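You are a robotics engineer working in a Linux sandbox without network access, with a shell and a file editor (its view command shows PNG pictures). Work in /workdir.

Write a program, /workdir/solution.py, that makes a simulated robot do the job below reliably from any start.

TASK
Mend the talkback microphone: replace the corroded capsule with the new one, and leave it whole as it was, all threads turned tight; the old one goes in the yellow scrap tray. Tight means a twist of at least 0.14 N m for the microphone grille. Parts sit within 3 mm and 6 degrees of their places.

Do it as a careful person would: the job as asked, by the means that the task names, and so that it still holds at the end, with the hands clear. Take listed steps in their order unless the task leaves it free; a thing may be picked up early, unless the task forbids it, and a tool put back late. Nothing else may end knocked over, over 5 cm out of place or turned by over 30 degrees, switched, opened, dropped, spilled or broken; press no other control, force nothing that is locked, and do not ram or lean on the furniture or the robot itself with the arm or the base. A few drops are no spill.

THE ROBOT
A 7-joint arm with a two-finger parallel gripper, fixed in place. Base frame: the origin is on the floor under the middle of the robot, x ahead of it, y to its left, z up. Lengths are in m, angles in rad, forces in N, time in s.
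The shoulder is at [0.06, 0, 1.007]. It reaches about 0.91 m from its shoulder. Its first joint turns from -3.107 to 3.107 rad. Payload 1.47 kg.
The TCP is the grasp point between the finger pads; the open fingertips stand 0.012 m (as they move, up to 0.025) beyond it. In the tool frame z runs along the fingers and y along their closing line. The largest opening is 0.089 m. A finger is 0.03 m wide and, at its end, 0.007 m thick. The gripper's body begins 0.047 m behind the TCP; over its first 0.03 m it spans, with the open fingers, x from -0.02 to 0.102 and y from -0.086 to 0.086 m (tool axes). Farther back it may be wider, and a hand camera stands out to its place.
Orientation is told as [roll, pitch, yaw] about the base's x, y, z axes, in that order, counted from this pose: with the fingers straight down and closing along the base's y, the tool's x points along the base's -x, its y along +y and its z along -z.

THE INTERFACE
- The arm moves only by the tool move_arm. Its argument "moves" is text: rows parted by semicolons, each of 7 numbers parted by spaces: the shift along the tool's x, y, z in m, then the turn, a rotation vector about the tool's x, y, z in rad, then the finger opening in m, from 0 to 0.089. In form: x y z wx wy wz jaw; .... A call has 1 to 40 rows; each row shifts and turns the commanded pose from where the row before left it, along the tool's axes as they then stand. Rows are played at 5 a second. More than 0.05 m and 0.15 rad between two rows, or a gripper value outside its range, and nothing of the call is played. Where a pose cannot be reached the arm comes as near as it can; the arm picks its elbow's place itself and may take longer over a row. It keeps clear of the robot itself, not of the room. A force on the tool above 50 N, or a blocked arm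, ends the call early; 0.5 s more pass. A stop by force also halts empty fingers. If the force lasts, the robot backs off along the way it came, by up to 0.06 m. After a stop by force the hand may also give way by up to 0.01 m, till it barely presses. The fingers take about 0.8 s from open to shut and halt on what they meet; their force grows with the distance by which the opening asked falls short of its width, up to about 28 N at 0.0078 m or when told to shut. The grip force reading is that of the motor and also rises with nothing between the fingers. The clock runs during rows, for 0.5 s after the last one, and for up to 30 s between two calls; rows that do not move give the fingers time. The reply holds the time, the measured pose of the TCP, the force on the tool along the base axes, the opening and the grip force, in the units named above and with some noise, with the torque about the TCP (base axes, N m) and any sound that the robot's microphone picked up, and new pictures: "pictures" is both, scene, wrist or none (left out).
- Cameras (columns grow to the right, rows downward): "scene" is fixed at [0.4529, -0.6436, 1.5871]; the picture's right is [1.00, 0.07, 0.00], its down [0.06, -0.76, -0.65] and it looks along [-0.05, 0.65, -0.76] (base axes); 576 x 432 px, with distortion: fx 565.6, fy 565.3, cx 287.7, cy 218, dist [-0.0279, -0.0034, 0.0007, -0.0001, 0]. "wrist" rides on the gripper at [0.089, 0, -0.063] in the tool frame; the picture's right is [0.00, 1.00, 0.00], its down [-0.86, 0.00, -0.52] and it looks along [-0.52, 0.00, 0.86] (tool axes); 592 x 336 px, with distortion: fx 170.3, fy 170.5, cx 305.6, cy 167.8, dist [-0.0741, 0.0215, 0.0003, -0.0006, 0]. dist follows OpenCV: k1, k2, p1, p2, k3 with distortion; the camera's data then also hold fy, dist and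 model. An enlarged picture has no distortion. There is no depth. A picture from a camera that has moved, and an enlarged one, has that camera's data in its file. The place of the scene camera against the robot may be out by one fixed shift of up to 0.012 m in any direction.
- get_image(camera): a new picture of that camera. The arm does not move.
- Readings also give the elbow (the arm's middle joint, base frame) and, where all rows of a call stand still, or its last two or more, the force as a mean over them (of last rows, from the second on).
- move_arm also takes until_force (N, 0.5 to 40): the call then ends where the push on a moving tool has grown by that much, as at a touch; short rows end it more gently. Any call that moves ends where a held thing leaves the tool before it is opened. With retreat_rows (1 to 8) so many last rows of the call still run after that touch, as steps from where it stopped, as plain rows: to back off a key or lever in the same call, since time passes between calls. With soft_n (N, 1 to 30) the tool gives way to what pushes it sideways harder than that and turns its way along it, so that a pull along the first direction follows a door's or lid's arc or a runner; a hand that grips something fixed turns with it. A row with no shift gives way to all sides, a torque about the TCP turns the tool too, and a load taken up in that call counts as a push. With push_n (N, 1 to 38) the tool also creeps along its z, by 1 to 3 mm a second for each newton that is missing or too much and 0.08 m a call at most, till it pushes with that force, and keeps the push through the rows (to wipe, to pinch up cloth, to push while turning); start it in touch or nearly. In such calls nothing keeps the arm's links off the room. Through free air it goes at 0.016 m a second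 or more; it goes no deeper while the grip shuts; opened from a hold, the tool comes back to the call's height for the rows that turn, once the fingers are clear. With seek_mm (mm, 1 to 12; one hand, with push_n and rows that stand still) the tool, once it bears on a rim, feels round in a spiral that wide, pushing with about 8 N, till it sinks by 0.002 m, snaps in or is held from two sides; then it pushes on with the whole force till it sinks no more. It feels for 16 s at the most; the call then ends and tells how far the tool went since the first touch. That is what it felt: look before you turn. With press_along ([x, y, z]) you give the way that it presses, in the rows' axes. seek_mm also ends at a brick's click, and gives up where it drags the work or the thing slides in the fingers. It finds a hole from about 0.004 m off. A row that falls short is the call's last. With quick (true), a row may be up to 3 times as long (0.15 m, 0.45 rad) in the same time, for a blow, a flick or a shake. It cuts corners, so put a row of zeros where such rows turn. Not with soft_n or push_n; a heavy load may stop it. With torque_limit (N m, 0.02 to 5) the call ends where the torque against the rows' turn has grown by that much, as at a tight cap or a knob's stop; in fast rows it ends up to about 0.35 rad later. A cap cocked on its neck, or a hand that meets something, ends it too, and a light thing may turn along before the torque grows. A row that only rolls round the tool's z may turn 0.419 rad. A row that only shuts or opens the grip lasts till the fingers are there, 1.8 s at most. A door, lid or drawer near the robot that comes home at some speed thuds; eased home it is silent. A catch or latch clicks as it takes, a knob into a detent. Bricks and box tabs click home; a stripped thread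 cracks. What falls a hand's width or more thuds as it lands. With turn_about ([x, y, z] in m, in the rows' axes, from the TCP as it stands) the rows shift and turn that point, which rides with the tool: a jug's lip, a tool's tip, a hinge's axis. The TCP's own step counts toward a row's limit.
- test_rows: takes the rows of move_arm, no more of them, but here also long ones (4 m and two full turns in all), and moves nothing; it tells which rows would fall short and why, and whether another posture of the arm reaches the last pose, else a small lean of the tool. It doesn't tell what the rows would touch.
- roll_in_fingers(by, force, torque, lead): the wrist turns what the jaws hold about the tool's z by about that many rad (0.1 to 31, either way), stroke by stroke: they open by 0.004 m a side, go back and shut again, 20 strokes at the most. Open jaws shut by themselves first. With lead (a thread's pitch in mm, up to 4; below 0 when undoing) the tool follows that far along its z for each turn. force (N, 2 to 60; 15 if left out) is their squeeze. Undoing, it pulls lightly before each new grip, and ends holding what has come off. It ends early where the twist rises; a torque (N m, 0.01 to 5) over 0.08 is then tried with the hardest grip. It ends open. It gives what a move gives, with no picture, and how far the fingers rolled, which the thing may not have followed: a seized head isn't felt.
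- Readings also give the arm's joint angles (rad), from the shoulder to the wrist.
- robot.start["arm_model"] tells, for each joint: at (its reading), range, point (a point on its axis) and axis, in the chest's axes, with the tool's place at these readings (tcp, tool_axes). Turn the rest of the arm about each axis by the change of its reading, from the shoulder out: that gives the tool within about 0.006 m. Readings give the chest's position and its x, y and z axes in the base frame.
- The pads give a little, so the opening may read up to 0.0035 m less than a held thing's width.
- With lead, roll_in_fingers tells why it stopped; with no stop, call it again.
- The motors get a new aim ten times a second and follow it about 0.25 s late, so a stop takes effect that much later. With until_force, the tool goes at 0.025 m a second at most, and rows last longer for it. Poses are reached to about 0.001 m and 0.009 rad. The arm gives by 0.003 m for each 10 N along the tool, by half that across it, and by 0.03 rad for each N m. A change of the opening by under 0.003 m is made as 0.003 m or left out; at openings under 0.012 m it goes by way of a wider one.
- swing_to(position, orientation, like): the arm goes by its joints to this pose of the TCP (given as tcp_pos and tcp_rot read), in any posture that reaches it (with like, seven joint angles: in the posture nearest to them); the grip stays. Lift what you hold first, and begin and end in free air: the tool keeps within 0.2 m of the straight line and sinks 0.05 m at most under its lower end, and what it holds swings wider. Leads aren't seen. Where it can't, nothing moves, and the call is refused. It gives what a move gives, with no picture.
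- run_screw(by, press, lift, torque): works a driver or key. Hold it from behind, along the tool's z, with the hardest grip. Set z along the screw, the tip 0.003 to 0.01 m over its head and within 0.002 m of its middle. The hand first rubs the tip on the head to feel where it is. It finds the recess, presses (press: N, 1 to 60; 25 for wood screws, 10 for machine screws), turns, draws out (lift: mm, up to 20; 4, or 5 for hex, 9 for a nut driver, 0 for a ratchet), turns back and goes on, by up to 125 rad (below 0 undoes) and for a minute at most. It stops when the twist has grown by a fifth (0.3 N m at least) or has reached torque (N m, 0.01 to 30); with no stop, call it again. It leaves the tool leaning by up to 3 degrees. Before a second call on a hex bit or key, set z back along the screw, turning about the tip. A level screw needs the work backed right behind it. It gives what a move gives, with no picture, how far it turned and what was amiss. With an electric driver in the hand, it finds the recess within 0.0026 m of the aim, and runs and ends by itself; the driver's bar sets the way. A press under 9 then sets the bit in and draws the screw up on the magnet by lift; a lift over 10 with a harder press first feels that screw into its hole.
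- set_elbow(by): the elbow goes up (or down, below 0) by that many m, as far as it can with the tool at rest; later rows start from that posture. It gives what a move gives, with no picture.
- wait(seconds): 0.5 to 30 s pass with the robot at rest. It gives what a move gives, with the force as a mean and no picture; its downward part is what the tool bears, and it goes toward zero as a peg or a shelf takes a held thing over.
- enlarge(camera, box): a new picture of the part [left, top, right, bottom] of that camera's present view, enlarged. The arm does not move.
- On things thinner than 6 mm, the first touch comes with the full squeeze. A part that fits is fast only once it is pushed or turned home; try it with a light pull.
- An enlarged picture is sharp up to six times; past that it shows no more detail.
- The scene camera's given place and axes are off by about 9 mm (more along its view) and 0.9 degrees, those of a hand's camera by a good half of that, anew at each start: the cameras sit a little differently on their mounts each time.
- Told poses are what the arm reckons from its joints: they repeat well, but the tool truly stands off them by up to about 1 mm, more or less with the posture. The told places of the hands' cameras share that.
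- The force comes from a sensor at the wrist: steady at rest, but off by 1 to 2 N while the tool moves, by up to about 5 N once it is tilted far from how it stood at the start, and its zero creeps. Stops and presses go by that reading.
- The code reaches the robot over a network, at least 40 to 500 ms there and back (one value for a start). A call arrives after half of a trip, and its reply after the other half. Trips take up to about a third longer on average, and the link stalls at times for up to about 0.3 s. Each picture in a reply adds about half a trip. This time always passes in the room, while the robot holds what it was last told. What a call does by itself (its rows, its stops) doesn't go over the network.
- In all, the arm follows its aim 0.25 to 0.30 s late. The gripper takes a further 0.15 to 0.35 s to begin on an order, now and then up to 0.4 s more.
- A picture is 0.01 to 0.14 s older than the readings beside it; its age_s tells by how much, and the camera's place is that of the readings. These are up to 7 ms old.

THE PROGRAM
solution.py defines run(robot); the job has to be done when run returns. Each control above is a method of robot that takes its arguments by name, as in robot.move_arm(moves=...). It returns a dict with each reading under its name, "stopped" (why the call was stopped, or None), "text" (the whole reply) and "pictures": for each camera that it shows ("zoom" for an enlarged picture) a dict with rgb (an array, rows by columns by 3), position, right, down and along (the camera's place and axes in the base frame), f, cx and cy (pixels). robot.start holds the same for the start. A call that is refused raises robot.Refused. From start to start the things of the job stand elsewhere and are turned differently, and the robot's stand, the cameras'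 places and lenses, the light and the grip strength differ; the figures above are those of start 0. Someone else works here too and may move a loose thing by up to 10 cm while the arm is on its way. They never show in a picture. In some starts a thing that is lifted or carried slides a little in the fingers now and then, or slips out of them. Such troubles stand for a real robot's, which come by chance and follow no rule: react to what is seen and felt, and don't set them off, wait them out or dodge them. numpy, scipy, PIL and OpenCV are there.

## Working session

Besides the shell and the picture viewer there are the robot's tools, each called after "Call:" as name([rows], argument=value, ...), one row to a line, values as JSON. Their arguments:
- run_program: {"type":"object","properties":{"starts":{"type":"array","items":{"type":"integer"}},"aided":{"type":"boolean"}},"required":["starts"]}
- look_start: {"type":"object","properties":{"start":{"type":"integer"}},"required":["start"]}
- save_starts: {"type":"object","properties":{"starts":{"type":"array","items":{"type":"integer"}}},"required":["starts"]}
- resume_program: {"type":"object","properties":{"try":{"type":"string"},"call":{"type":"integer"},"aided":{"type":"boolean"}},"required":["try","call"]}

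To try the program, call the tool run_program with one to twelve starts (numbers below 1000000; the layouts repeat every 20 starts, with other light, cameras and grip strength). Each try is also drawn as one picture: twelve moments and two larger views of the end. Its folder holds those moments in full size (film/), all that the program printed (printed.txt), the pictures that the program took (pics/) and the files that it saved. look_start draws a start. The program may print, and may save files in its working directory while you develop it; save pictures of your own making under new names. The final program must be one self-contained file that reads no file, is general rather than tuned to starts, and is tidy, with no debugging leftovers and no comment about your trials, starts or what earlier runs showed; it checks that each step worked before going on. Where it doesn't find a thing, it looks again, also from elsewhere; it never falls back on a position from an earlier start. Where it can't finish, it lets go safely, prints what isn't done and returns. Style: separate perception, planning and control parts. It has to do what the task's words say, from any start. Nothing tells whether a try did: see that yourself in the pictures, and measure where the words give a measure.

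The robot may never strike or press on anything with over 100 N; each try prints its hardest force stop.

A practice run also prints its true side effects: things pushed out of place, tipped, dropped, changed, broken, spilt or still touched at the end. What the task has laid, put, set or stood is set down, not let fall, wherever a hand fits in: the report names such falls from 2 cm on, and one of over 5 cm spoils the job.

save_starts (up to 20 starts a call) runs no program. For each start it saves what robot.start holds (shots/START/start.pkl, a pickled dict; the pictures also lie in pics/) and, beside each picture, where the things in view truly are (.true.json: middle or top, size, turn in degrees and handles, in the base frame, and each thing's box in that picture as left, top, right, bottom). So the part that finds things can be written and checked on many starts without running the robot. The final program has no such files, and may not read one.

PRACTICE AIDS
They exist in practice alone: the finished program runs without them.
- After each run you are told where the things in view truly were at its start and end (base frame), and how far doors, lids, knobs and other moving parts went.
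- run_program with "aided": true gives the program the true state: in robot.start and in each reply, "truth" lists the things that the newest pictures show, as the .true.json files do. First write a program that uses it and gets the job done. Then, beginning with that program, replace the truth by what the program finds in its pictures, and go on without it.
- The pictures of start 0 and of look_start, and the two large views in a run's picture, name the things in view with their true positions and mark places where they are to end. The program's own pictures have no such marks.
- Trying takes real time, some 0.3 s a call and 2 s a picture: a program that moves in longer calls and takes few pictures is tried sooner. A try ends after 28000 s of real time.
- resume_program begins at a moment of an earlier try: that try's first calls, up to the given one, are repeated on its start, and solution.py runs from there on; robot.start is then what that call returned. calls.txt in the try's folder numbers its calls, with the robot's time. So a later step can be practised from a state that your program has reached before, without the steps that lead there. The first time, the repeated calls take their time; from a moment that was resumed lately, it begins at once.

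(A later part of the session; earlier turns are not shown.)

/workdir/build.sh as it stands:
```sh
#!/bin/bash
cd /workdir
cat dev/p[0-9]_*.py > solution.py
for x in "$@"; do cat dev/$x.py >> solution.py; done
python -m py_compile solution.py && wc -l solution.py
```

```bash
cd /workdir && sed -n 1,330p dev/p5_job.py
```

```text
# ---------------------------------------------------------------------------------------------
# The job
# ---------------------------------------------------------------------------------------------

TRIES = 6
HEADROOM = 0.045
STROKE = 2.65
TIGHT = 0.21
BEARING = 0.6


class Handler:
    """Finds, picks up and sets down the things on the bench."""

    def __init__(self, robot):
        self.arm = Arm(robot)
        self.eyes = Eyes(robot, self.arm)
        self.microphone = Thing("microphone", WHOLE)
        self.tray = Thing("scrap tray", TRAY, (0.5, 1, 1),
                          [Pose(np.zeros(3), turn(UP * yaw)) for yaw in np.arange(12) * np.pi / 12])
        self.grille = Part("grille", GRILLE, SHOULDER, WITH_LINER.height, domed=True)
        self.liner = Part("liner", LINER, DECK, WITH_NEW.height, soft=True)
        self.old = Part("corroded capsule", OLD, DECK, BARE.height, (2, 0.7, 0.7))
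        self.new = Part("new capsule", NEW, DECK, BARE.height, (3, 0.7, 0.7))
        self.chart = self.held = self.grip = None
        self.bench = None
        self.height = self.arm.tool.point[2]

    def others(self, thing):
        """What else is known to be on the bench."""
        things = (self.microphone, self.tray, self.grille, self.liner, self.old, self.new)
        return [other for other in things if other.pose is not None and other not in (thing, self.held)]

    def in_tray(self, part, pose):
        return (isinstance(part, Part) and pose is not None and self.tray.pose is not None
                and (np.abs(self.tray.pose.local(part.solid.middle(pose))[:2]) < (0.042, 0.037)).all())

    def masked(self, view):
        """Hides the held part, which may have slid down a little."""
        if self.held:
            hull = self.arm.tool.carry(self.grip).place(self.held.solid.hull)
            view.hide([hull, hull - 0.004 * UP], 0.002)
        return view

    def look(self):
        """A wide view of the bench from the wrist; it also goes into the chart."""
        view = self.masked(self.eyes.wide())
        view.hide_microphone(self.microphone.pose)
        self.chart.add(view)
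        return view

    def look_at(self, thing, guess, margin):
        view = self.masked(self.eyes.close_up(guess.place(thing.solid.hull), margin))
        view.hide_microphone(self.microphone.pose)
        if self.in_tray(thing, guess):
            view.ground = YELLOW
        return view

    def inspect(self, thing, guess, play):
        """Takes a close look at a guess. If the thing is there, notes its pose."""
        view = self.look_at(thing, guess, play + 0.008)
        level = self.bench + TRAY_FLOOR * self.in_tray(thing, guess)
        score, pose = recognise(thing, view, at_height(thing.solid.middle(guess), level), play)
        if score > 0.45:
            thing.pose = pose
        return score > 0.45

    def visit(self, thing, guess, side):
        over = at_height(thing.solid.middle(guess), self.height)
        self.arm.travel(viewpoint(over, self.microphone.pose.point, side), self.height)
        return self.inspect(thing, guess, 0.025)

    def guesses(self, thing, views, poses):
        """Where wide views suggest the thing to be, apart from what is known to stand there."""
        found = [guess for view in views
                 for guess in candidates(thing, view, self.chart.centre, self.chart.HALF, poses, 30 if thing.lying else 8)]
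        taken = [other for other in self.others(thing) if other not in (self.tray, self.microphone)]
        return [(score, pose) for score, pose in sorted(found, key=lambda guess: -guess[0])
                if score > 0.25 and level_distance(pose.point, ARM_ROOT) < 0.82
                and all(level_distance(thing.solid.middle(pose), other.middle) > other.solid.radius for other in taken)]

    def find(self, thing):
        """Looks for a thing where it was last seen, and then from more and more places."""
        centre = self.microphone.pose.point if thing.pose is None else thing.middle
        if thing.pose is not None and self.visit(thing, thing.pose, 1):
            return
        stations = [(place, wrist) for place in lookouts(self.chart, centre, 5) for wrist in (-1.6, 1.6)]
        tried = []
        for number, (place, wrist) in enumerate(stations):
            self.arm.travel(hand(at_height(place, self.height), yaw_for(place, wrist)), self.height)
            views = [self.look()] + [self.eyes.scene() for _ in range(number % 4 == 1)]
            for _, guess in self.guesses(thing, views, thing.standing + thing.lying)[:2]:
                visits = sum(level_distance(guess.point, point) < 0.025 for point in tried)
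                tried.append(guess.point)
                if visits < 2 and self.visit(thing, guess, (-1) ** (visits + 1)):
                    return
        raise Setback(f"the {thing.name} is not to be found")

    def take_stock(self, view, skip):
        """Follows up the neighbours that are no longer where they were. Tells whether there were any."""
        moved = False
        for thing in self.others(skip):
            if (thing not in (self.microphone, self.old) and level_distance(thing.middle, view.eye.point) < 0.3
                    and view.shows(view.project(thing.hull)).all()):
                place = at_height(thing.middle, self.bench)
                here = sweep(thing, view, [thing.pose.shifted(-place)], place, 0.01)[0]
                score, pose = (candidates(thing, view, place, 0.13, thing.standing) or [(0.0, None)])[0]
                if score > max(0.5, here + 0.25):
                    thing.pose, moved = pose, True
        return moved

    def plan(self, thing, options, opening):
        tool = Room(self.chart, self.others(thing)).best(list(options), opening, self.height)
        require(tool is not None, f"there is no way to get at the {thing.name} or its place")
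        return tool

    def close_on(self, part, **options):
        """Takes a firm grip on a hard part. On a soft one it takes the lightest that bears, and lets that settle."""
        for squash in (0.0022, 0.0027, 0.0033) if part.soft else (0.012,):
            if self.arm.jaw < part.width:
                self.arm.set_jaw(part.width + 0.006)
            self.arm.set_jaw(part.width - squash, **options)
            if part.soft:
                self.arm.play([STILL] * 8)
            if self.is_gripping() and self.arm.opening < part.width + 0.003:
                return
        raise Setback(f"the fingers did not close on the {part.name}")

    def is_gripping(self):
        """Whether the fingers bear on something; a low reading is checked by further ones."""
        for _ in range(3):
            if self.arm.squeeze < BEARING:
                self.arm.nudge()
        return self.arm.squeeze >= BEARING

    def squared(self, part, pose):
        """Where a part that had this pose is once the fingers have closed on it."""
        return pose.shifted(-self.arm.tool.axes[:, 1] * self.arm.tool.local(part.solid.middle(pose))[1])

    def grip_across(self, part, angle, **options):
        """Grips once more at another angle, so that part and hand are in line both ways."""
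        self.arm.set_jaw(part.width + 0.012)
        self.arm.roll(angle, 0.4)
        self.close_on(part, **options)

    def hold(self, part, pose):
        """Notes that the part, which had this pose, is now in the fingers, and lifts it."""
        self.held, self.grip = part, self.arm.tool.inverse().carry(self.squared(part, pose))
        self.arm.rise(self.height)
        self.check_hold()

    def check_hold(self):
        require(self.is_gripping(), f"the {self.held.name} is no longer in the fingers")

    def check_grip(self):
        """Looks at the held part, which is to hang upright, and notes how far it has slid."""
        self.check_hold()
        part, tool = self.held, self.arm.tool
        pose = tool.carry(self.grip)
        hull = pose.place(part.solid.hull)
        fit = in_fingers(part.solid, pose, tool, self.eyes.close_up(np.r_[hull, hull - 0.033 * UP], 0.004))
        slide = (part.solid.middle(fit.pose) - part.solid.middle(pose))[2]
        if fit.match > 0.45 and fit.pose.lean > 0.15:
            self.grip = tool.inverse().carry(fit.pose)
            raise Setback(f"the {part.name} has tipped in the fingers")
        if fit.match > 0.45 and abs(slide) > 0.003:
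            self.grip = tool.inverse().carry(pose.shifted(slide * UP))

    def reach_round(self, part, tool):
        """Lowers the open fingers round a part. If they land on something low, they stay just above it."""
        if self.arm.lower(tool, 4):
            self.arm.nudge(rise=fingertip(part.width) - fingertip(self.arm.jaw) + 0.001)
            require(self.arm.tool.point[2] - tool.point[2] < part.middle[2] - part.hull[:, 2].min() - 0.007,
                    f"the hand touched something near the {part.name}")

    def approach(self, part, to_stand):
        """Brings the open fingers close over a part and looks again, in case it was moved or mistaken.
        Gives the part's pose and the grasp."""
        for _ in range(3):
            options = grasps(part, to_stand)
            if self.in_tray(part, part.pose):
                options = ((cost, off_walls(tool, self.tray.pose.point)) for cost, tool in options)
            if self.in_tray(part, part.pose) or part.pose.lean > 0.1:
                self.arm.set_jaw(part.width + 0.012)
            tool = self.plan(part, options, self.arm.jaw)
            self.arm.travel(drawn_in(tool.shifted(UP * (part.solid.height + 0.02))), self.height)
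            pose, match, _ = refine(part.solid, part.pose, self.look_at(part, part.pose, 0.015))
            if match > 0.42:
                return pose, tool.shifted(at_height(part.solid.middle(pose) - part.middle, 0))
            if not self.inspect(part, part.pose, 0.02):
                break
        raise Setback(f"the {part.name} is not where it was")

    def pick(self, part, to_stand):
        """Picks a part off the bench."""
        self.arm.set_jaw(part.width + 0.024)
        self.find(part)
        self.take_stock(self.look(), part)
        pose, tool = self.approach(part, to_stand)
        self.reach_round(part, tool)
        self.close_on(part)
        angle = Room(self.chart, self.others(part)).quarter_turn(self.arm.tool, self.arm.wrist, part.width + 0.012)
        if to_stand and angle and pose.axis @ tool.axis < -0.99 and pose.lean < 0.1:
            pose = self.squared(part, pose)
            self.grip_across(part, angle)
        self.hold(part, pose)

    def set_down(self, tool):
        """Lowers the held part until it bears, and only then lets go. Tells whether it did."""
        part = self.held
        self.check_hold()
        if not self.arm.lower(tool.shifted(-0.007 * UP), 2) or self.arm.tool.point[2] > tool.point[2] + 0.034:
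            self.arm.rise(self.height)
            return False
        self.check_hold()
        part.pose = tool.shifted(at_height(self.arm.tool.point - tool.point, 0)).carry(self.grip)
        self.arm.set_jaw(part.width + 0.012)
        self.held = None
        self.arm.rise(self.height)
        return True

    def park(self):
        """Stands the held part on a free place of the bench."""
        part = self.held
        for _ in range(TRIES):
            places = Room(self.chart, self.others(part)).parking_places(self.microphone.pose.point)
            tool = self.plan(part, ((cost + 0.05 * rank, tool) for rank, place in enumerate(places) for cost, tool
                                    in set_downs(part, self.grip, place, [righting(self.grip)[0]])), part.width + 0.012)
            place = at_height(part.solid.middle(tool.carry(self.grip)), self.bench)
            self.arm.travel(drawn_in(hand(at_height(place, self.height), attitude(tool)[0])), self.height)
            view = self.look()
            if self.take_stock(view, part):
                continue
            if is_bare(view, place, 0.035):
                self.arm.travel(drawn_in(tool.shifted(0.04 * UP)), self.height)
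                if self.set_down(tool):
                    return
            self.chart.doubt(place)
        raise Setback(f"there is no free place for the {part.name}")

    def fetch(self, part):
        """Takes a part so that it hangs upright; if need be it is first stood up, or stood nearer."""
        for _ in range(TRIES):
            self.pick(part, True)
            if self.grip.axis[2] < -0.99:
                return
            self.park()
        raise Setback(f"the {part.name} will not stand upright")

    def clear_hand(self):
        """Gets the hand empty and up: a carried part is set down, anything else is let go where it is."""
        if self.held:
            self.arm.nudge()
            if self.is_gripping():
                return self.park()
            self.held.pose = upright(at_height(self.arm.tool.point, self.bench))
            self.held = None
        elif self.arm.jaw > 0:
            self.arm.set_jaw(self.arm.opening + 0.012)
        self.arm.rise(self.height)


class Mender(Handler):
    """Works on the microphone. `crown` is the felt height of its top, None when that may have changed;
    `bias` leads from its axis as the camera sees it to its axis as the fingers feel it."""

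    def __init__(self, robot):
        super().__init__(robot)
        self.crown, self.bias = None, np.zeros(3)
        self.untouched = {self.grille, self.liner, self.old}
        self.discarded = False

    def hover(self, point, wrist):
        self.arm.travel(hand(at_height(point, self.height), yaw_for(point, wrist)), self.height)

    def sight_microphone(self):
        """A rough place of the microphone's foot, from two directions."""
        views, self.eyes.first = self.eyes.first, []
        lines, start = [], bearing(self.arm.tool.point - ARM_ROOT)
        for number, swing in enumerate((0, -0.5, -0.5, 0.5, 0.5, -1.0, -1.0, 1.0, 1.0, 0)):
            for view in views:
                score, pose = spot_microphone(self.microphone, view)
                lines += [(score, view.eye.point, pose.point)] if score > 0.5 else []
            foot = pinpoint(lines)
            if foot is not None:
                return foot
            self.hover(ARM_ROOT + 0.4 * heading(start + swing), 1.6 * (-1) ** number)
            views = [self.eyes.wide(), self.eyes.scene()]
        raise Setback("the microphone is not to be seen")

    def touch_top(self, point, lowest):
        """Lowers the shut fingers onto the microphone, and gives the height at which their tips bear."""
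        self.arm.set_jaw(0)
        tool = Pose(at_height(point, lowest + fingertip(0)), hand(point, attitude(self.arm.tool)[0]).axes)
        require(self.arm.lower(tool, 2), "the fingers did not meet the microphone")
        return self.arm.tool.point[2] - fingertip(0) + 0.0005

    def survey(self):
        """Finds the microphone, takes the bench's level from its top, and checks the wrist camera's
        mount against it from four sides. The same views give the chart and the other things."""
        self.arm.set_jaw(WIDEST)
        foot = self.sight_microphone()
        self.height = foot[2] + WHOLE.height + 0.09
        views = []
        for wrist in (1.6, -1.6):
            self.hover(foot, wrist)
            views.append(self.eyes.wide())
        self.eyes.wrist.wood = wood_around(views, foot)
        guesses = [sweep(self.microphone, view, self.microphone.standing, foot, 0.07) for view in views]
        require(min(score for score, _ in guesses) > 0.45, "the microphone is not where it seemed to be")
        foot = crossing([(view.eye.point, pose.point) for view, (_, pose) in zip(views, guesses)])
        self.bench = self.touch_top(foot, foot[2] + WHOLE.height - 0.06) - WHOLE.height
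        self.crown, self.height = WHOLE.height, self.bench + WHOLE.height + HEADROOM
        pose = upright(at_height(foot, self.bench))
        self.arm.rise(self.height)
        self.arm.set_jaw(WIDEST)
        close = []
        for wrist in (-2.35, -0.8, 0.8, 2.35):
            self.hover(foot, wrist)
            views.append(self.eyes.wide())
            close.append(self.eyes.close_up(pose.place(WHOLE.hull), 0.015))
        scene = self.eyes.scene()
        self.eyes.wrist.wood, self.eyes.room.wood = wood_around(views, pose.point), wood_around([scene], pose.point)
        self.eyes.wrist.mount = upright((0, 0, 0))
        for reach in (0.012, 0.005):
            fit = align(WHOLE, pose, close, [0.01, 0.01, 0, 0, 0, 0], reach=reach, mount_slack=[0.005] * 3 + [0.01] * 3)
            pose = fit.pose
        require(fit.match > 0.45 and level_distance(pose.point, foot) < 0.01, "the microphone could not be made out")
```

```bash
cd /workdir && sed -n 331,640p dev/p5_job.py; cat dev/debug_tail.py dev/inject_template.py
```

```text
        self.microphone.pose, self.chart = pose, Chart(pose.point)
        for view in views:
            view.hide_microphone(pose)
            self.chart.add(view)
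        self.chart.forget(self.microphone)
        for thing in (self.tray, self.new):
            guesses = self.guesses(thing, views, thing.standing)
            thing.pose = guesses[0][1] if guesses else None
            if not guesses or guesses[0][0] < 0.55:
                self.find(thing)
            self.chart.forget(thing)

    def face_microphone(self, wrist):
        """Hovers over the microphone and finds its axis, whatever part is uppermost."""
        for _ in range(4):
            pose = self.microphone.pose
            self.hover(pose.point, wrist)
            view = self.masked(self.eyes.close_up(pose.place(WHOLE.hull[WHOLE.hull[:, 2] > 0.09]), 0.008))
            fit = max((align(solid, pose, [view], [0.003, 0.003, 0, 0, 0, 0])
                       for solid in (WHOLE, WITH_LINER, WITH_OLD, WITH_NEW, BARE)), key=lambda fit: fit.match)
            if fit.match > 0.4:
                if level_distance(fit.pose.point, pose.point) < 0.0015:
                    return pose.point + self.bias
                self.microphone.pose = fit.pose
            else:
                bare = Thing("microphone", BARE)
                score, pose = sweep(bare, self.masked(self.eyes.wide()), bare.standing, pose.point, 0.13)
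                if score > 0.4:
                    self.microphone.pose = pose
                wrist = np.clip(wrist - 0.8 * np.sign(wrist + 1e-6), -STROKE, STROKE)
        raise Setback("the microphone could not be made out")

    def feel_crown(self):
        if self.crown is None:
            self.arm.set_jaw(0.06)
            foot = self.face_microphone(np.clip(self.arm.wrist, -2.4, 2.4))
            self.crown = self.touch_top(foot, self.bench + DECK - 0.003) - self.bench
            self.arm.rise(self.height)
        return self.crown

    def is_on(self, part):
        return self.feel_crown() > part.below + 0.004

    def grip_height(self, part, top):
        """The TCP's height for a deep grip on a part whose top stands so high on the microphone."""
        return self.bench + top - part.solid.height + TIP_GAP + fingertip(part.width)

    def seize(self, part, top, wrist):
        """Grips a part on the microphone, yielding to its axis. Gives the twist that the empty hand read."""
        self.arm.set_jaw(part.width + 0.02)
        foot = self.face_microphone(wrist)
        tool = hand(at_height(foot, self.grip_height(part, top)), attitude(self.arm.tool)[0])
        self.crown = None
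        require(not self.arm.lower(tool, 4), f"the hand touched something near the {part.name}")
        idle = self.arm.twist
        self.close_on(part, soft_n=1)
        return idle

    def note_axis(self, points):
        self.bias = at_height(np.mean(points, 0) - self.microphone.pose.point, 0)

    def regrip(self, wrist, height):
        """Lets go of the grille, turns the hand back and grips again. Gives the twist that the empty hand read."""
        axis = self.arm.tool.point
        self.arm.set_jaw(self.grille.width + 0.014)
        self.arm.roll(wrist - self.arm.wrist, 0.4)
        self.arm.follow([hand(at_height(axis, height), attitude(self.arm.tool)[0])], 0.006)
        idle = self.arm.twist
        self.close_on(self.grille, soft_n=1)
        return idle

    def follows_pull(self, rise):
        """Whether what is gripped comes along with a light pull; if not, the pull is eased."""
        height = self.arm.tool.point[2]
        self.arm.nudge(rise=rise)
        if self.arm.tool.point[2] > height + 0.4 * rise:
            return True
        self.arm.nudge(rise=-rise)
        return False

    def unscrew(self):
        """Turns the grille, stroke by stroke, until it follows a light pull."""
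        centres = []
        for _ in range(9):
            self.arm.roll(-STROKE - self.arm.wrist, 0.14, soft_n=2)
            centres.append(self.arm.tool.point)
            if self.follows_pull(0.004):
                return self.note_axis(centres)
            self.regrip(STROKE, centres[-1][2])
        raise Setback("the grille does not come off its thread")

    def unplug(self):
        """Pulls a capsule off its peg, twisting it rather than lifting the microphone."""
        height, idle = self.arm.tool.point[2], self.arm.lift
        for step in range(18):
            if idle - self.arm.lift < 13 + 0.4 * step:
                self.arm.nudge(rise=0.002)
            else:
                self.arm.nudge(roll=0.12 * (-1) ** step)
            if self.arm.tool.point[2] > height + 0.003:
                self.arm.nudge()
                if idle - self.arm.lift < 8:
                    return
                break
        self.arm.nudge(rise=height - self.arm.tool.point[2] - 0.0005 * (idle - self.arm.lift))
        raise Setback("the capsule does not come off its peg")

    def take_off(self, part):
        """Takes the uppermost part off the microphone; it ends in the hand."""
        top = min(self.feel_crown(), part.top + 0.03)
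        if part in self.untouched and abs(top - part.top) < 0.002:
            part.top = top
            self.new.top = self.old.top
        self.untouched.discard(part)
        self.seize(part, top, STROKE - 0.2 if part is self.grille else 0.0)
        if part is self.grille:
            self.unscrew()
        elif not part.soft:
            self.unplug()
        self.hold(part, upright(self.arm.tool.point - UP * (TIP_GAP + fingertip(part.width))))

    def strip(self, part):
        """Takes a part off the microphone and stands it on the bench."""
        if self.is_on(part):
            self.take_off(part)
            self.park()
            require(not self.is_on(part), f"the {part.name} is still on the microphone")

    def discard(self):
        """Sets the held capsule down in the tray, after two looks that agree on where the tray is."""
        seen = None
        for _ in range(4):
            self.check_hold()
            self.find(self.tray)
            steady = seen is not None and level_distance(self.tray.pose.point, seen) < 0.01
            seen = self.tray.pose.point
            places = seen + TRAY_FLOOR * UP + grid(0.012, 0.012)
            options = ((cost + 20 * level_distance(place, seen), tool) for place in places
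                       for cost, tool in set_downs(self.old, self.grip, place, PITCHES[:4]))
            tool = self.plan(self.old, options, self.old.width + 0.012)
            self.arm.travel(drawn_in(tool.shifted(0.06 * UP)), self.height)
            if not steady and self.inspect(self.tray, self.tray.pose, 0.03):
                steady = level_distance(self.tray.pose.point, seen) < 0.025
            if steady and self.set_down(tool):
                self.discarded = True
                return self.find(self.tray)
        raise Setback("the corroded capsule could not be set down in the tray")

    def remove_capsule(self):
        if self.is_on(self.old):
            self.take_off(self.old)
            self.discard()
            require(not self.is_on(self.old), "the corroded capsule is still on the microphone")

    def scrap(self):
        """Sees to it that the corroded capsule has been set down in the tray, also if it got away."""
        if self.discarded and self.in_tray(self.old, self.old.pose):
            return
        self.find(self.tray)
        if not self.inspect(self.old, upright(self.tray.pose.point), 0.035):
            self.find(self.old)
        if not (self.discarded and self.in_tray(self.old, self.old.pose)):
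            self.discarded = False
            self.pick(self.old, False)
            self.discard()
            require(self.in_tray(self.old, self.old.pose), "the corroded capsule is not in the tray")

    def offer(self, part, wrist, proud):
        """Lowers the held part onto the microphone's axis until it bears, no more than `proud` above its
        seat. Where it catches higher up, it is tried a little to each side. Gives how proud it stands."""
        foot = self.face_microphone(wrist)
        self.check_grip()
        tool = hand((0, 0, 0), attitude(self.arm.tool)[0])
        seated = tool.shifted(foot + UP * part.top - tool.carry(self.grip).place(UP * part.solid.height))
        self.crown, force = None, 1.5 if part.soft else 2
        caught = self.arm.lower(seated.shifted(UP * (part.below + part.solid.height - part.top + 0.004)), force)
        self.check_hold()
        for offset in [(0, 0, 0), (1, 0, 0), (-1, 0, 0), (0, 1, 0), (0, -1, 0), (2, 0, 0), (-2, 0, 0)]:
            if caught and not self.follows_pull(0.005):
                return 0.0
            aim = seated.shifted(0.0012 * seated.axes @ offset)
            self.arm.settle(Pose(at_height(aim.point, self.arm.tool.point[2]), aim.axes))
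            caught = self.arm.lower(aim.shifted(-0.002 * UP), force)
            left = self.arm.tool.point[2] - seated.point[2]
            if left < proud:
                return left
        require(not self.follows_pull(0.005), f"the {part.name} does not go onto the microphone")
        return 0.0

    def let_go(self, part):
        """Leaves a part on the microphone."""
        self.arm.set_jaw(part.width + 0.016)
        part.pose = self.held = None
        self.arm.rise(self.height)

    def plug_in(self):
        """Starts the new capsule on its peg, feeling for the peg if it bears on its end."""
        if self.offer(self.new, 0.0, 0.01) > 0.004:
            self.arm.press(12, seek_mm=3)
        self.arm.press(12, soft_n=2)

    def slip_on(self):
        """Sets the liner over the capsule, and eases it down if the grip makes it drag."""
        left = self.offer(self.liner, 0.0, 0.024)
        if left > 0.003:
            self.arm.lower(self.arm.tool.shifted(-left * UP), 4)

    def screw_on(self):
        """Runs the grille down its thread until the twist rises."""
        left = self.offer(self.grille, 0.2 - STROKE, 0.022)
        self.check_hold()
        self.held = None
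        height = self.grip_height(self.grille, self.grille.top + left)
        if self.arm.tool.point[2] > height + 0.003:
            self.regrip(-STROKE, height)
        for _ in range(8):
            if not self.arm.roll(STROKE - self.arm.wrist, 0.14, push_n=4, soft_n=2, torque_limit=0.1):
                return
            self.regrip(-STROKE, self.grip_height(self.grille, self.grille.top + 0.005))

    def mount(self, part, put_on, tolerance):
        """Puts a part on the microphone and feels that it is seated. If it sits askew, it first comes off again."""
        if not -0.003 < self.feel_crown() - part.top < tolerance:
            self.strip(part)
            part.pose = part.pose or self.microphone.pose
            self.fetch(part)
            put_on()
            self.let_go(part)
            require(-0.003 < self.feel_crown() - part.top < tolerance, f"the {part.name} is not seated")
        part.pose = None

    def press_home(self):
        """Presses on the new capsule, harder and harder until it snaps home, and tries it with a light pull."""
        self.touch_top(self.face_microphone(-0.8), self.bench + self.new.top - 0.005)
        self.crown, self.arm.sounds, idle = None, "", self.arm.lift
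        for force in (20, 26, 32, 38):
            if "snap" not in self.arm.sounds:
                self.arm.press(force, soft_n=2)
        for _ in range(6):
            if "snap" not in self.arm.sounds and self.arm.lift - idle < 43:
                self.arm.nudge(rise=-0.0015)
        self.arm.rise(self.height)
        self.seize(self.new, self.new.top, -0.8)
        self.grip_across(self.new, np.pi / 2, soft_n=1)
        self.note_axis([self.arm.tool.point])
        loose = self.follows_pull(0.002)
        self.let_go(self.new)
        require(not loose and self.feel_crown() < self.new.top + 0.002, "the new capsule is not home")

    def tighten(self):
        """Turns the grille in small steps until it takes more than the twist that counts as tight."""
        idle = self.seize(self.grille, self.grille.top, -STROKE)
        for _ in range(150):
            if self.arm.wrist > STROKE:
                idle = self.regrip(-STROKE, self.arm.tool.point[2])
            self.arm.nudge(roll=0.05 if self.arm.twist - idle > 0.08 else 0.12)
            if self.arm.twist - idle >= TIGHT:
                print(f"The grille is tight at {self.arm.twist - idle:.2f} N m.")
                return self.let_go(self.grille)
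        raise Setback("the grille does not tighten")

    def attempt(self, step, *details):
        """Tries a step until it works, and tells whether it did."""
        for _ in range(TRIES):
            try:
                self.clear_hand()
                step(*details)
                return True
            except (Setback, self.arm.robot.Refused) as trouble:
                print(f"Setback: {trouble}.")
                self.crown = None
        return False

    def withdraw(self):
        self.arm.set_jaw(WIDEST)
        self.arm.rise(self.height + 0.06)


def run(robot):
    mender = Mender(robot)
    steps = [("find the microphone, the tray and the new capsule", mender.survey),
             ("unscrew the grille", mender.strip, mender.grille),
             ("lift off the liner", mender.strip, mender.liner),
             ("pull the corroded capsule", mender.remove_capsule),
             ("put the corroded capsule in the scrap tray", mender.scrap),
             ("set the new capsule on its peg", mender.mount, mender.new, mender.plug_in, 0.004),
             ("press the new capsule home", mender.press_home),
             ("put the liner back", mender.mount, mender.liner, mender.slip_on, 0.002),
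             ("screw the grille on", mender.mount, mender.grille, mender.screw_on, 0.0015),
             ("turn the grille tight", mender.tighten)]
    undone = []
    for number, (name, step, *details) in enumerate(steps):
        if mender.attempt(step, *details):
            print(f"Done: {name}.")
        elif step == mender.scrap:
            undone.append(name)
        else:
            undone += [later[0] for later in steps[number:]]
            break
    if not mender.attempt(mender.withdraw):
        undone.append("get the hand clear")
    print("Not done: " + "; ".join(undone) + "." if undone else "The microphone is mended.")


# ---- development only ----
import sys as _sys, pickle as _pickle, time as _time
_run = run
_KEYS={'talkback microphone':'mic','microphone grille':'gri','foam liner':'foam','new capsule':'new','corroded capsule':'old','yellow scrap tray':'tray'}
class _Spy:
    def __init__(s, robot): s.r=robot; s.start=robot.start; s.Refused=robot.Refused; s.n=0; s.T={}; s.last=robot.start; s.pics=0
    def __getattr__(s, name):
        def call(**kw):
            o=getattr(s.r,name)(**kw); s.n+=1
            f=_sys._getframe(1); chain=[]
            while f and f.f_code.co_name not in ('run','attempt'):
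                if f.f_code.co_name not in ('play','<listcomp>'): chain.append(f.f_code.co_name)
                f=f.f_back
            t=''
            for x in o.get('truth') or []:
                k=_KEYS.get(x['name'])
                if k and not (k=='tray' and 'top' not in x):
                    v=(x.get('centre',x.get('top')),x['yaw'],x.get('tilt',0))
                    if s.T.get(k)!=v: t+=' |%s %s y%d t%d'%(k,*v)
                    s.T[k]=v
            tag='.'.join(chain[::-1][-4:])
            if name in ('move_arm','swing_to'):
                s.last=o
                ex=[l[:70] for l in o['text'].split('\n') if not l.startswith(('time_s','tcp_','wrist_','mean force','opening','grasp_','joint','elbow','chest','truth'))]
                print('#%d t%.0f %s p%s r%s F%s Tz%.2f o%.4f g%.1f j%.2f'%(s.n,o['time_s'],tag,o['tcp_pos'],np.round(o['tcp_rot'],2).tolist(),np.round(o.get('mean force',o['wrist_force']),1).tolist(),o['wrist_torque'][2],o['opening'],o['grasp_force'],o['joint angles'][6])+' s%.1f'%o['joint angles'][0],ex or '',t)
            else:
                pic=dict(list(o['pictures'].values())[0]); s.pics+=1
                _pickle.dump(dict(pic=pic,tcp=s.last['tcp_pos'],rot=s.last['tcp_rot'],opening=s.last['opening'],truth=o.get('truth'),tag=tag),open('%03d_%s.pkl'%(s.n,chain[2] if chain[1]=='look_at' else chain[1] if len(chain)>1 else 'x'),'wb'))
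                print('#%d %s %s'%(s.n,tag,kw.get('box','')),t)
            return o
        return call
def _trace(name,show):
    f=globals()[name]
    def g(*a,**k):
        r=f(*a,**k); who=_sys._getframe(1).f_code.co_name
        if who=='<genexpr>': who=_sys._getframe(2).f_code.co_name
        if who in ('inspect','face_microphone','survey','take_stock','park','sight_microphone','approach','check_grip'): print('   ',name,who,show(a,r))
        return r
    globals()[name]=g
_trace('align',lambda a,r:'h%.0f m%.2f n%d %s lean %.2f'%(a[0].height*1000,r.match,r.edges,r.pose.point.round(4),r.pose.lean))
_trace('sweep',lambda a,r:'%s n%d %.2f %s'%(a[0].name,len(a[2]),r[0],r[1].point.round(4)))
_trace('recognise',lambda a,r:'%s %.2f %s lean %.2f yaw %.2f'%(a[0].name,r[0],a[0].solid.middle(r[1]).round(4),r[1].lean,bearing(r[1].axis)))
_trace('refine',lambda a,r:'%.2f %s'%(r.match,a[0].middle(r.pose).round(4)))
_trace('in_fingers',lambda a,r:'m%.2f n%d slide %.1f lean %.2f mid %s'%(r.match,r.edges,1000*(a[0].middle(a[1])-a[0].middle(r.pose))[2],r.pose.lean,a[0].middle(r.pose).round(4)))
_trace('is_bare',lambda a,r:r); _trace('crossing',lambda a,r:r.round(4)); _trace('pinpoint',lambda a,r:r)
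_trace('spot_microphone',lambda a,r:round(r[0],2))
def _method(cls,name,show):
    f=getattr(cls,name)
    def g(*a,**k):
        r=f(*a,**k); print('   ',name,show(a,r)); return r
    setattr(cls,name,g)
_method(Handler,'guesses',lambda a,r:(a[1].name,[(round(s,2),p.point[:2].round(3).tolist(),round(p.lean,1)) for s,p in r[:6]]))
_method(Handler,'plan',lambda a,r:(a[1].name,r.point.round(4),np.round(attitude(r),2),'gap %.3f'%Room(a[0].chart,a[0].others(a[1])).clearance(np.array([p.place(hand_points(a[3])) for p in descent(r,a[0].height)])).min()))
_method(Mender,'touch_top',lambda a,r:'%.4f over bench %.4f'%(r,r-(a[0].bench or 0)))
_method(Mender,'offer',lambda a,r:'%s left %.4f grip %s'%(a[1].name,r,a[0].grip.point.round(4)))
def run(robot):
    out=_sys.stdout; _sys.stdout=open('log.txt','w',buffering=1); t0=_time.process_time()
    spy=_Spy(robot)
    try: _run(spy)
    except BaseException:
        import traceback; traceback.print_exc(file=_sys.stdout); out.write(traceback.format_exc()[-600:])
    _sys.stdout=out
    L=[l for l in open('log.txt') if l.startswith(('Setback','Not done','The '))]
    print(''.join(L[:10]+L[10:][-1:]),'calls',spy.n,'pics',spy.pics,'t',spy.last['time_s'],'cpu %.0f'%(_time.process_time()-t0))


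# ---- development only ----
import sys as _sys, pickle as _pickle, time as _time
_run = run
_KEYS={'talkback microphone':'mic','microphone grille':'gri','foam liner':'foam','new capsule':'new','corroded capsule':'old','yellow scrap tray':'tray'}
class _Spy:
    def __init__(s, robot): s.r=robot; s.start=robot.start; s.Refused=robot.Refused; s.n=0; s.T={}; s.last=robot.start; s.pics=0
    def __getattr__(s, name):
        def call(**kw):
            kw=_inject(s,name,kw)
            o=getattr(s.r,name)(**kw); s.n+=1
            f=_sys._getframe(1); chain=[]
            while f and f.f_code.co_name not in ('run','attempt'):
                if f.f_code.co_name not in ('play','<listcomp>'): chain.append(f.f_code.co_name)
                f=f.f_back
            t=''
            for x in o.get('truth') or []:
                k=_KEYS.get(x['name'])
                if k and not (k=='tray' and 'top' not in x):
                    v=(x.get('centre',x.get('top')),x['yaw'],x.get('tilt',0))
                    if s.T.get(k)!=v: t+=' |%s %s y%d t%d'%(k,*v)
                    s.T[k]=v
            tag='.'.join(chain[::-1][-4:])
            if name in ('move_arm','swing_to'):
                s.last=o
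                ex=[l[:70] for l in o['text'].split('\n') if not l.startswith(('time_s','tcp_','wrist_','mean force','opening','grasp_','joint','elbow','chest','truth'))]
                print('#%d t%.0f %s p%s r%s F%s Tz%.2f o%.4f g%.1f j%.2f'%(s.n,o['time_s'],tag,o['tcp_pos'],np.round(o['tcp_rot'],2).tolist(),np.round(o.get('mean force',o['wrist_force']),1).tolist(),o['wrist_torque'][2],o['opening'],o['grasp_force'],o['joint angles'][6])+' s%.1f'%o['joint angles'][0],ex or '',t)
            else:
                pic=dict(list(o['pictures'].values())[0]); s.pics+=1
                _pickle.dump(dict(pic=pic,tcp=s.last['tcp_pos'],rot=s.last['tcp_rot'],opening=s.last['opening'],truth=o.get('truth'),tag=tag),open('%03d_%s.pkl'%(s.n,chain[2] if chain[1]=='look_at' else chain[1] if len(chain)>1 else 'x'),'wb'))
                print('#%d %s %s'%(s.n,tag,kw.get('box','')),t)
            return o
        return call
def _trace(name,show):
    f=globals()[name]
    def g(*a,**k):
        r=f(*a,**k); who=_sys._getframe(1).f_code.co_name
        if who=='<genexpr>': who=_sys._getframe(2).f_code.co_name
        if who in ('inspect','face_microphone','survey','take_stock','park','sight_microphone','approach','check_grip'): print('   ',name,who,show(a,r))
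        return r
    globals()[name]=g
_trace('align',lambda a,r:'h%.0f m%.2f n%d %s lean %.2f'%(a[0].height*1000,r.match,r.edges,r.pose.point.round(4),r.pose.lean))
_trace('sweep',lambda a,r:'%s n%d %.2f %s'%(a[0].name,len(a[2]),r[0],r[1].point.round(4)))
_trace('recognise',lambda a,r:'%s %.2f %s lean %.2f yaw %.2f'%(a[0].name,r[0],a[0].solid.middle(r[1]).round(4),r[1].lean,bearing(r[1].axis)))
_trace('refine',lambda a,r:'%.2f %s'%(r.match,a[0].middle(r.pose).round(4)))
_trace('in_fingers',lambda a,r:'m%.2f n%d slide %.1f lean %.2f mid %s'%(r.match,r.edges,1000*(a[0].middle(a[1])-a[0].middle(r.pose))[2],r.pose.lean,a[0].middle(r.pose).round(4)))
_trace('is_bare',lambda a,r:r); _trace('crossing',lambda a,r:r.round(4)); _trace('pinpoint',lambda a,r:r)
_trace('spot_microphone',lambda a,r:round(r[0],2))
def _method(cls,name,show):
    f=getattr(cls,name)
    def g(*a,**k):
        r=f(*a,**k); print('   ',name,show(a,r)); return r
    setattr(cls,name,g)
_method(Handler,'guesses',lambda a,r:(a[1].name,[(round(s,2),p.point[:2].round(3).tolist(),round(p.lean,1)) for s,p in r[:6]]))
_method(Handler,'plan',lambda a,r:(a[1].name,r.point.round(4),np.round(attitude(r),2),'gap %.3f'%Room(a[0].chart,a[0].others(a[1])).clearance(np.array([p.place(hand_points(a[3])) for p in descent(r,a[0].height)])).min()))
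_method(Mender,'touch_top',lambda a,r:'%.4f over bench %.4f'%(r,r-(a[0].bench or 0)))
_method(Mender,'offer',lambda a,r:'%s left %.4f grip %s'%(a[1].name,r,a[0].grip.point.round(4)))
def run(robot):
    out=_sys.stdout; _sys.stdout=open('log.txt','w',buffering=1); t0=_time.process_time()
    spy=_Spy(robot)
    try: _run(spy)
    except BaseException:
        import traceback; traceback.print_exc(file=_sys.stdout); out.write(traceback.format_exc()[-600:])
    _sys.stdout=out
    L=[l for l in open('log.txt') if l.startswith(('Setback','Not done','The '))]
    print(''.join(L[:10]+L[10:][-1:]),'calls',spy.n,'pics',spy.pics,'t',spy.last['time_s'],'cpu %.0f'%(_time.process_time()-t0))

import os as _os
_PLAN={}
exec(open('/dev/null').read())
PLANS
_START=int(_os.getcwd().split('start')[-1]) if 'start' in _os.getcwd() else -1
_TODO=list(_PLAN.get(_START,[]))
def _inject(spy,name,kw):
    """practice only: lets a part go in mid-carry, without the program's knowing"""
    if name!='move_arm' or not _TODO: return kw
    f=_sys._getframe(2); chain=[]; me=None
    while f:
        chain.append(f.f_code.co_name)
        if isinstance(f.f_locals.get('self'),Handler): me=f.f_locals['self']
        f=f.f_back
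    part,where,share=_TODO[0]
    if me is None or me.held is not getattr(me,part) or not all(w in chain for w in where.split()) or 'follow' not in chain: return kw
    _TODO.pop(0)
    rows=[r.split() for r in kw['moves'].split(';')]; k=int(share*(len(rows)-1))
    print('INJECT',part,where,k,len(rows))
    for r in rows[k:k+4]: r[6]='%.4f'%(me.held.width+0.006)
    rows+= [['0']*6+['%.4f'%me.arm.jaw]]*5
    return dict(kw,moves='; '.join(' '.join(r) for r in rows[:40]))
```

```bash
cd /workdir && ./build.sh debug_tail && python3 -c "import solution"
```

```text
1684 solution.py
```

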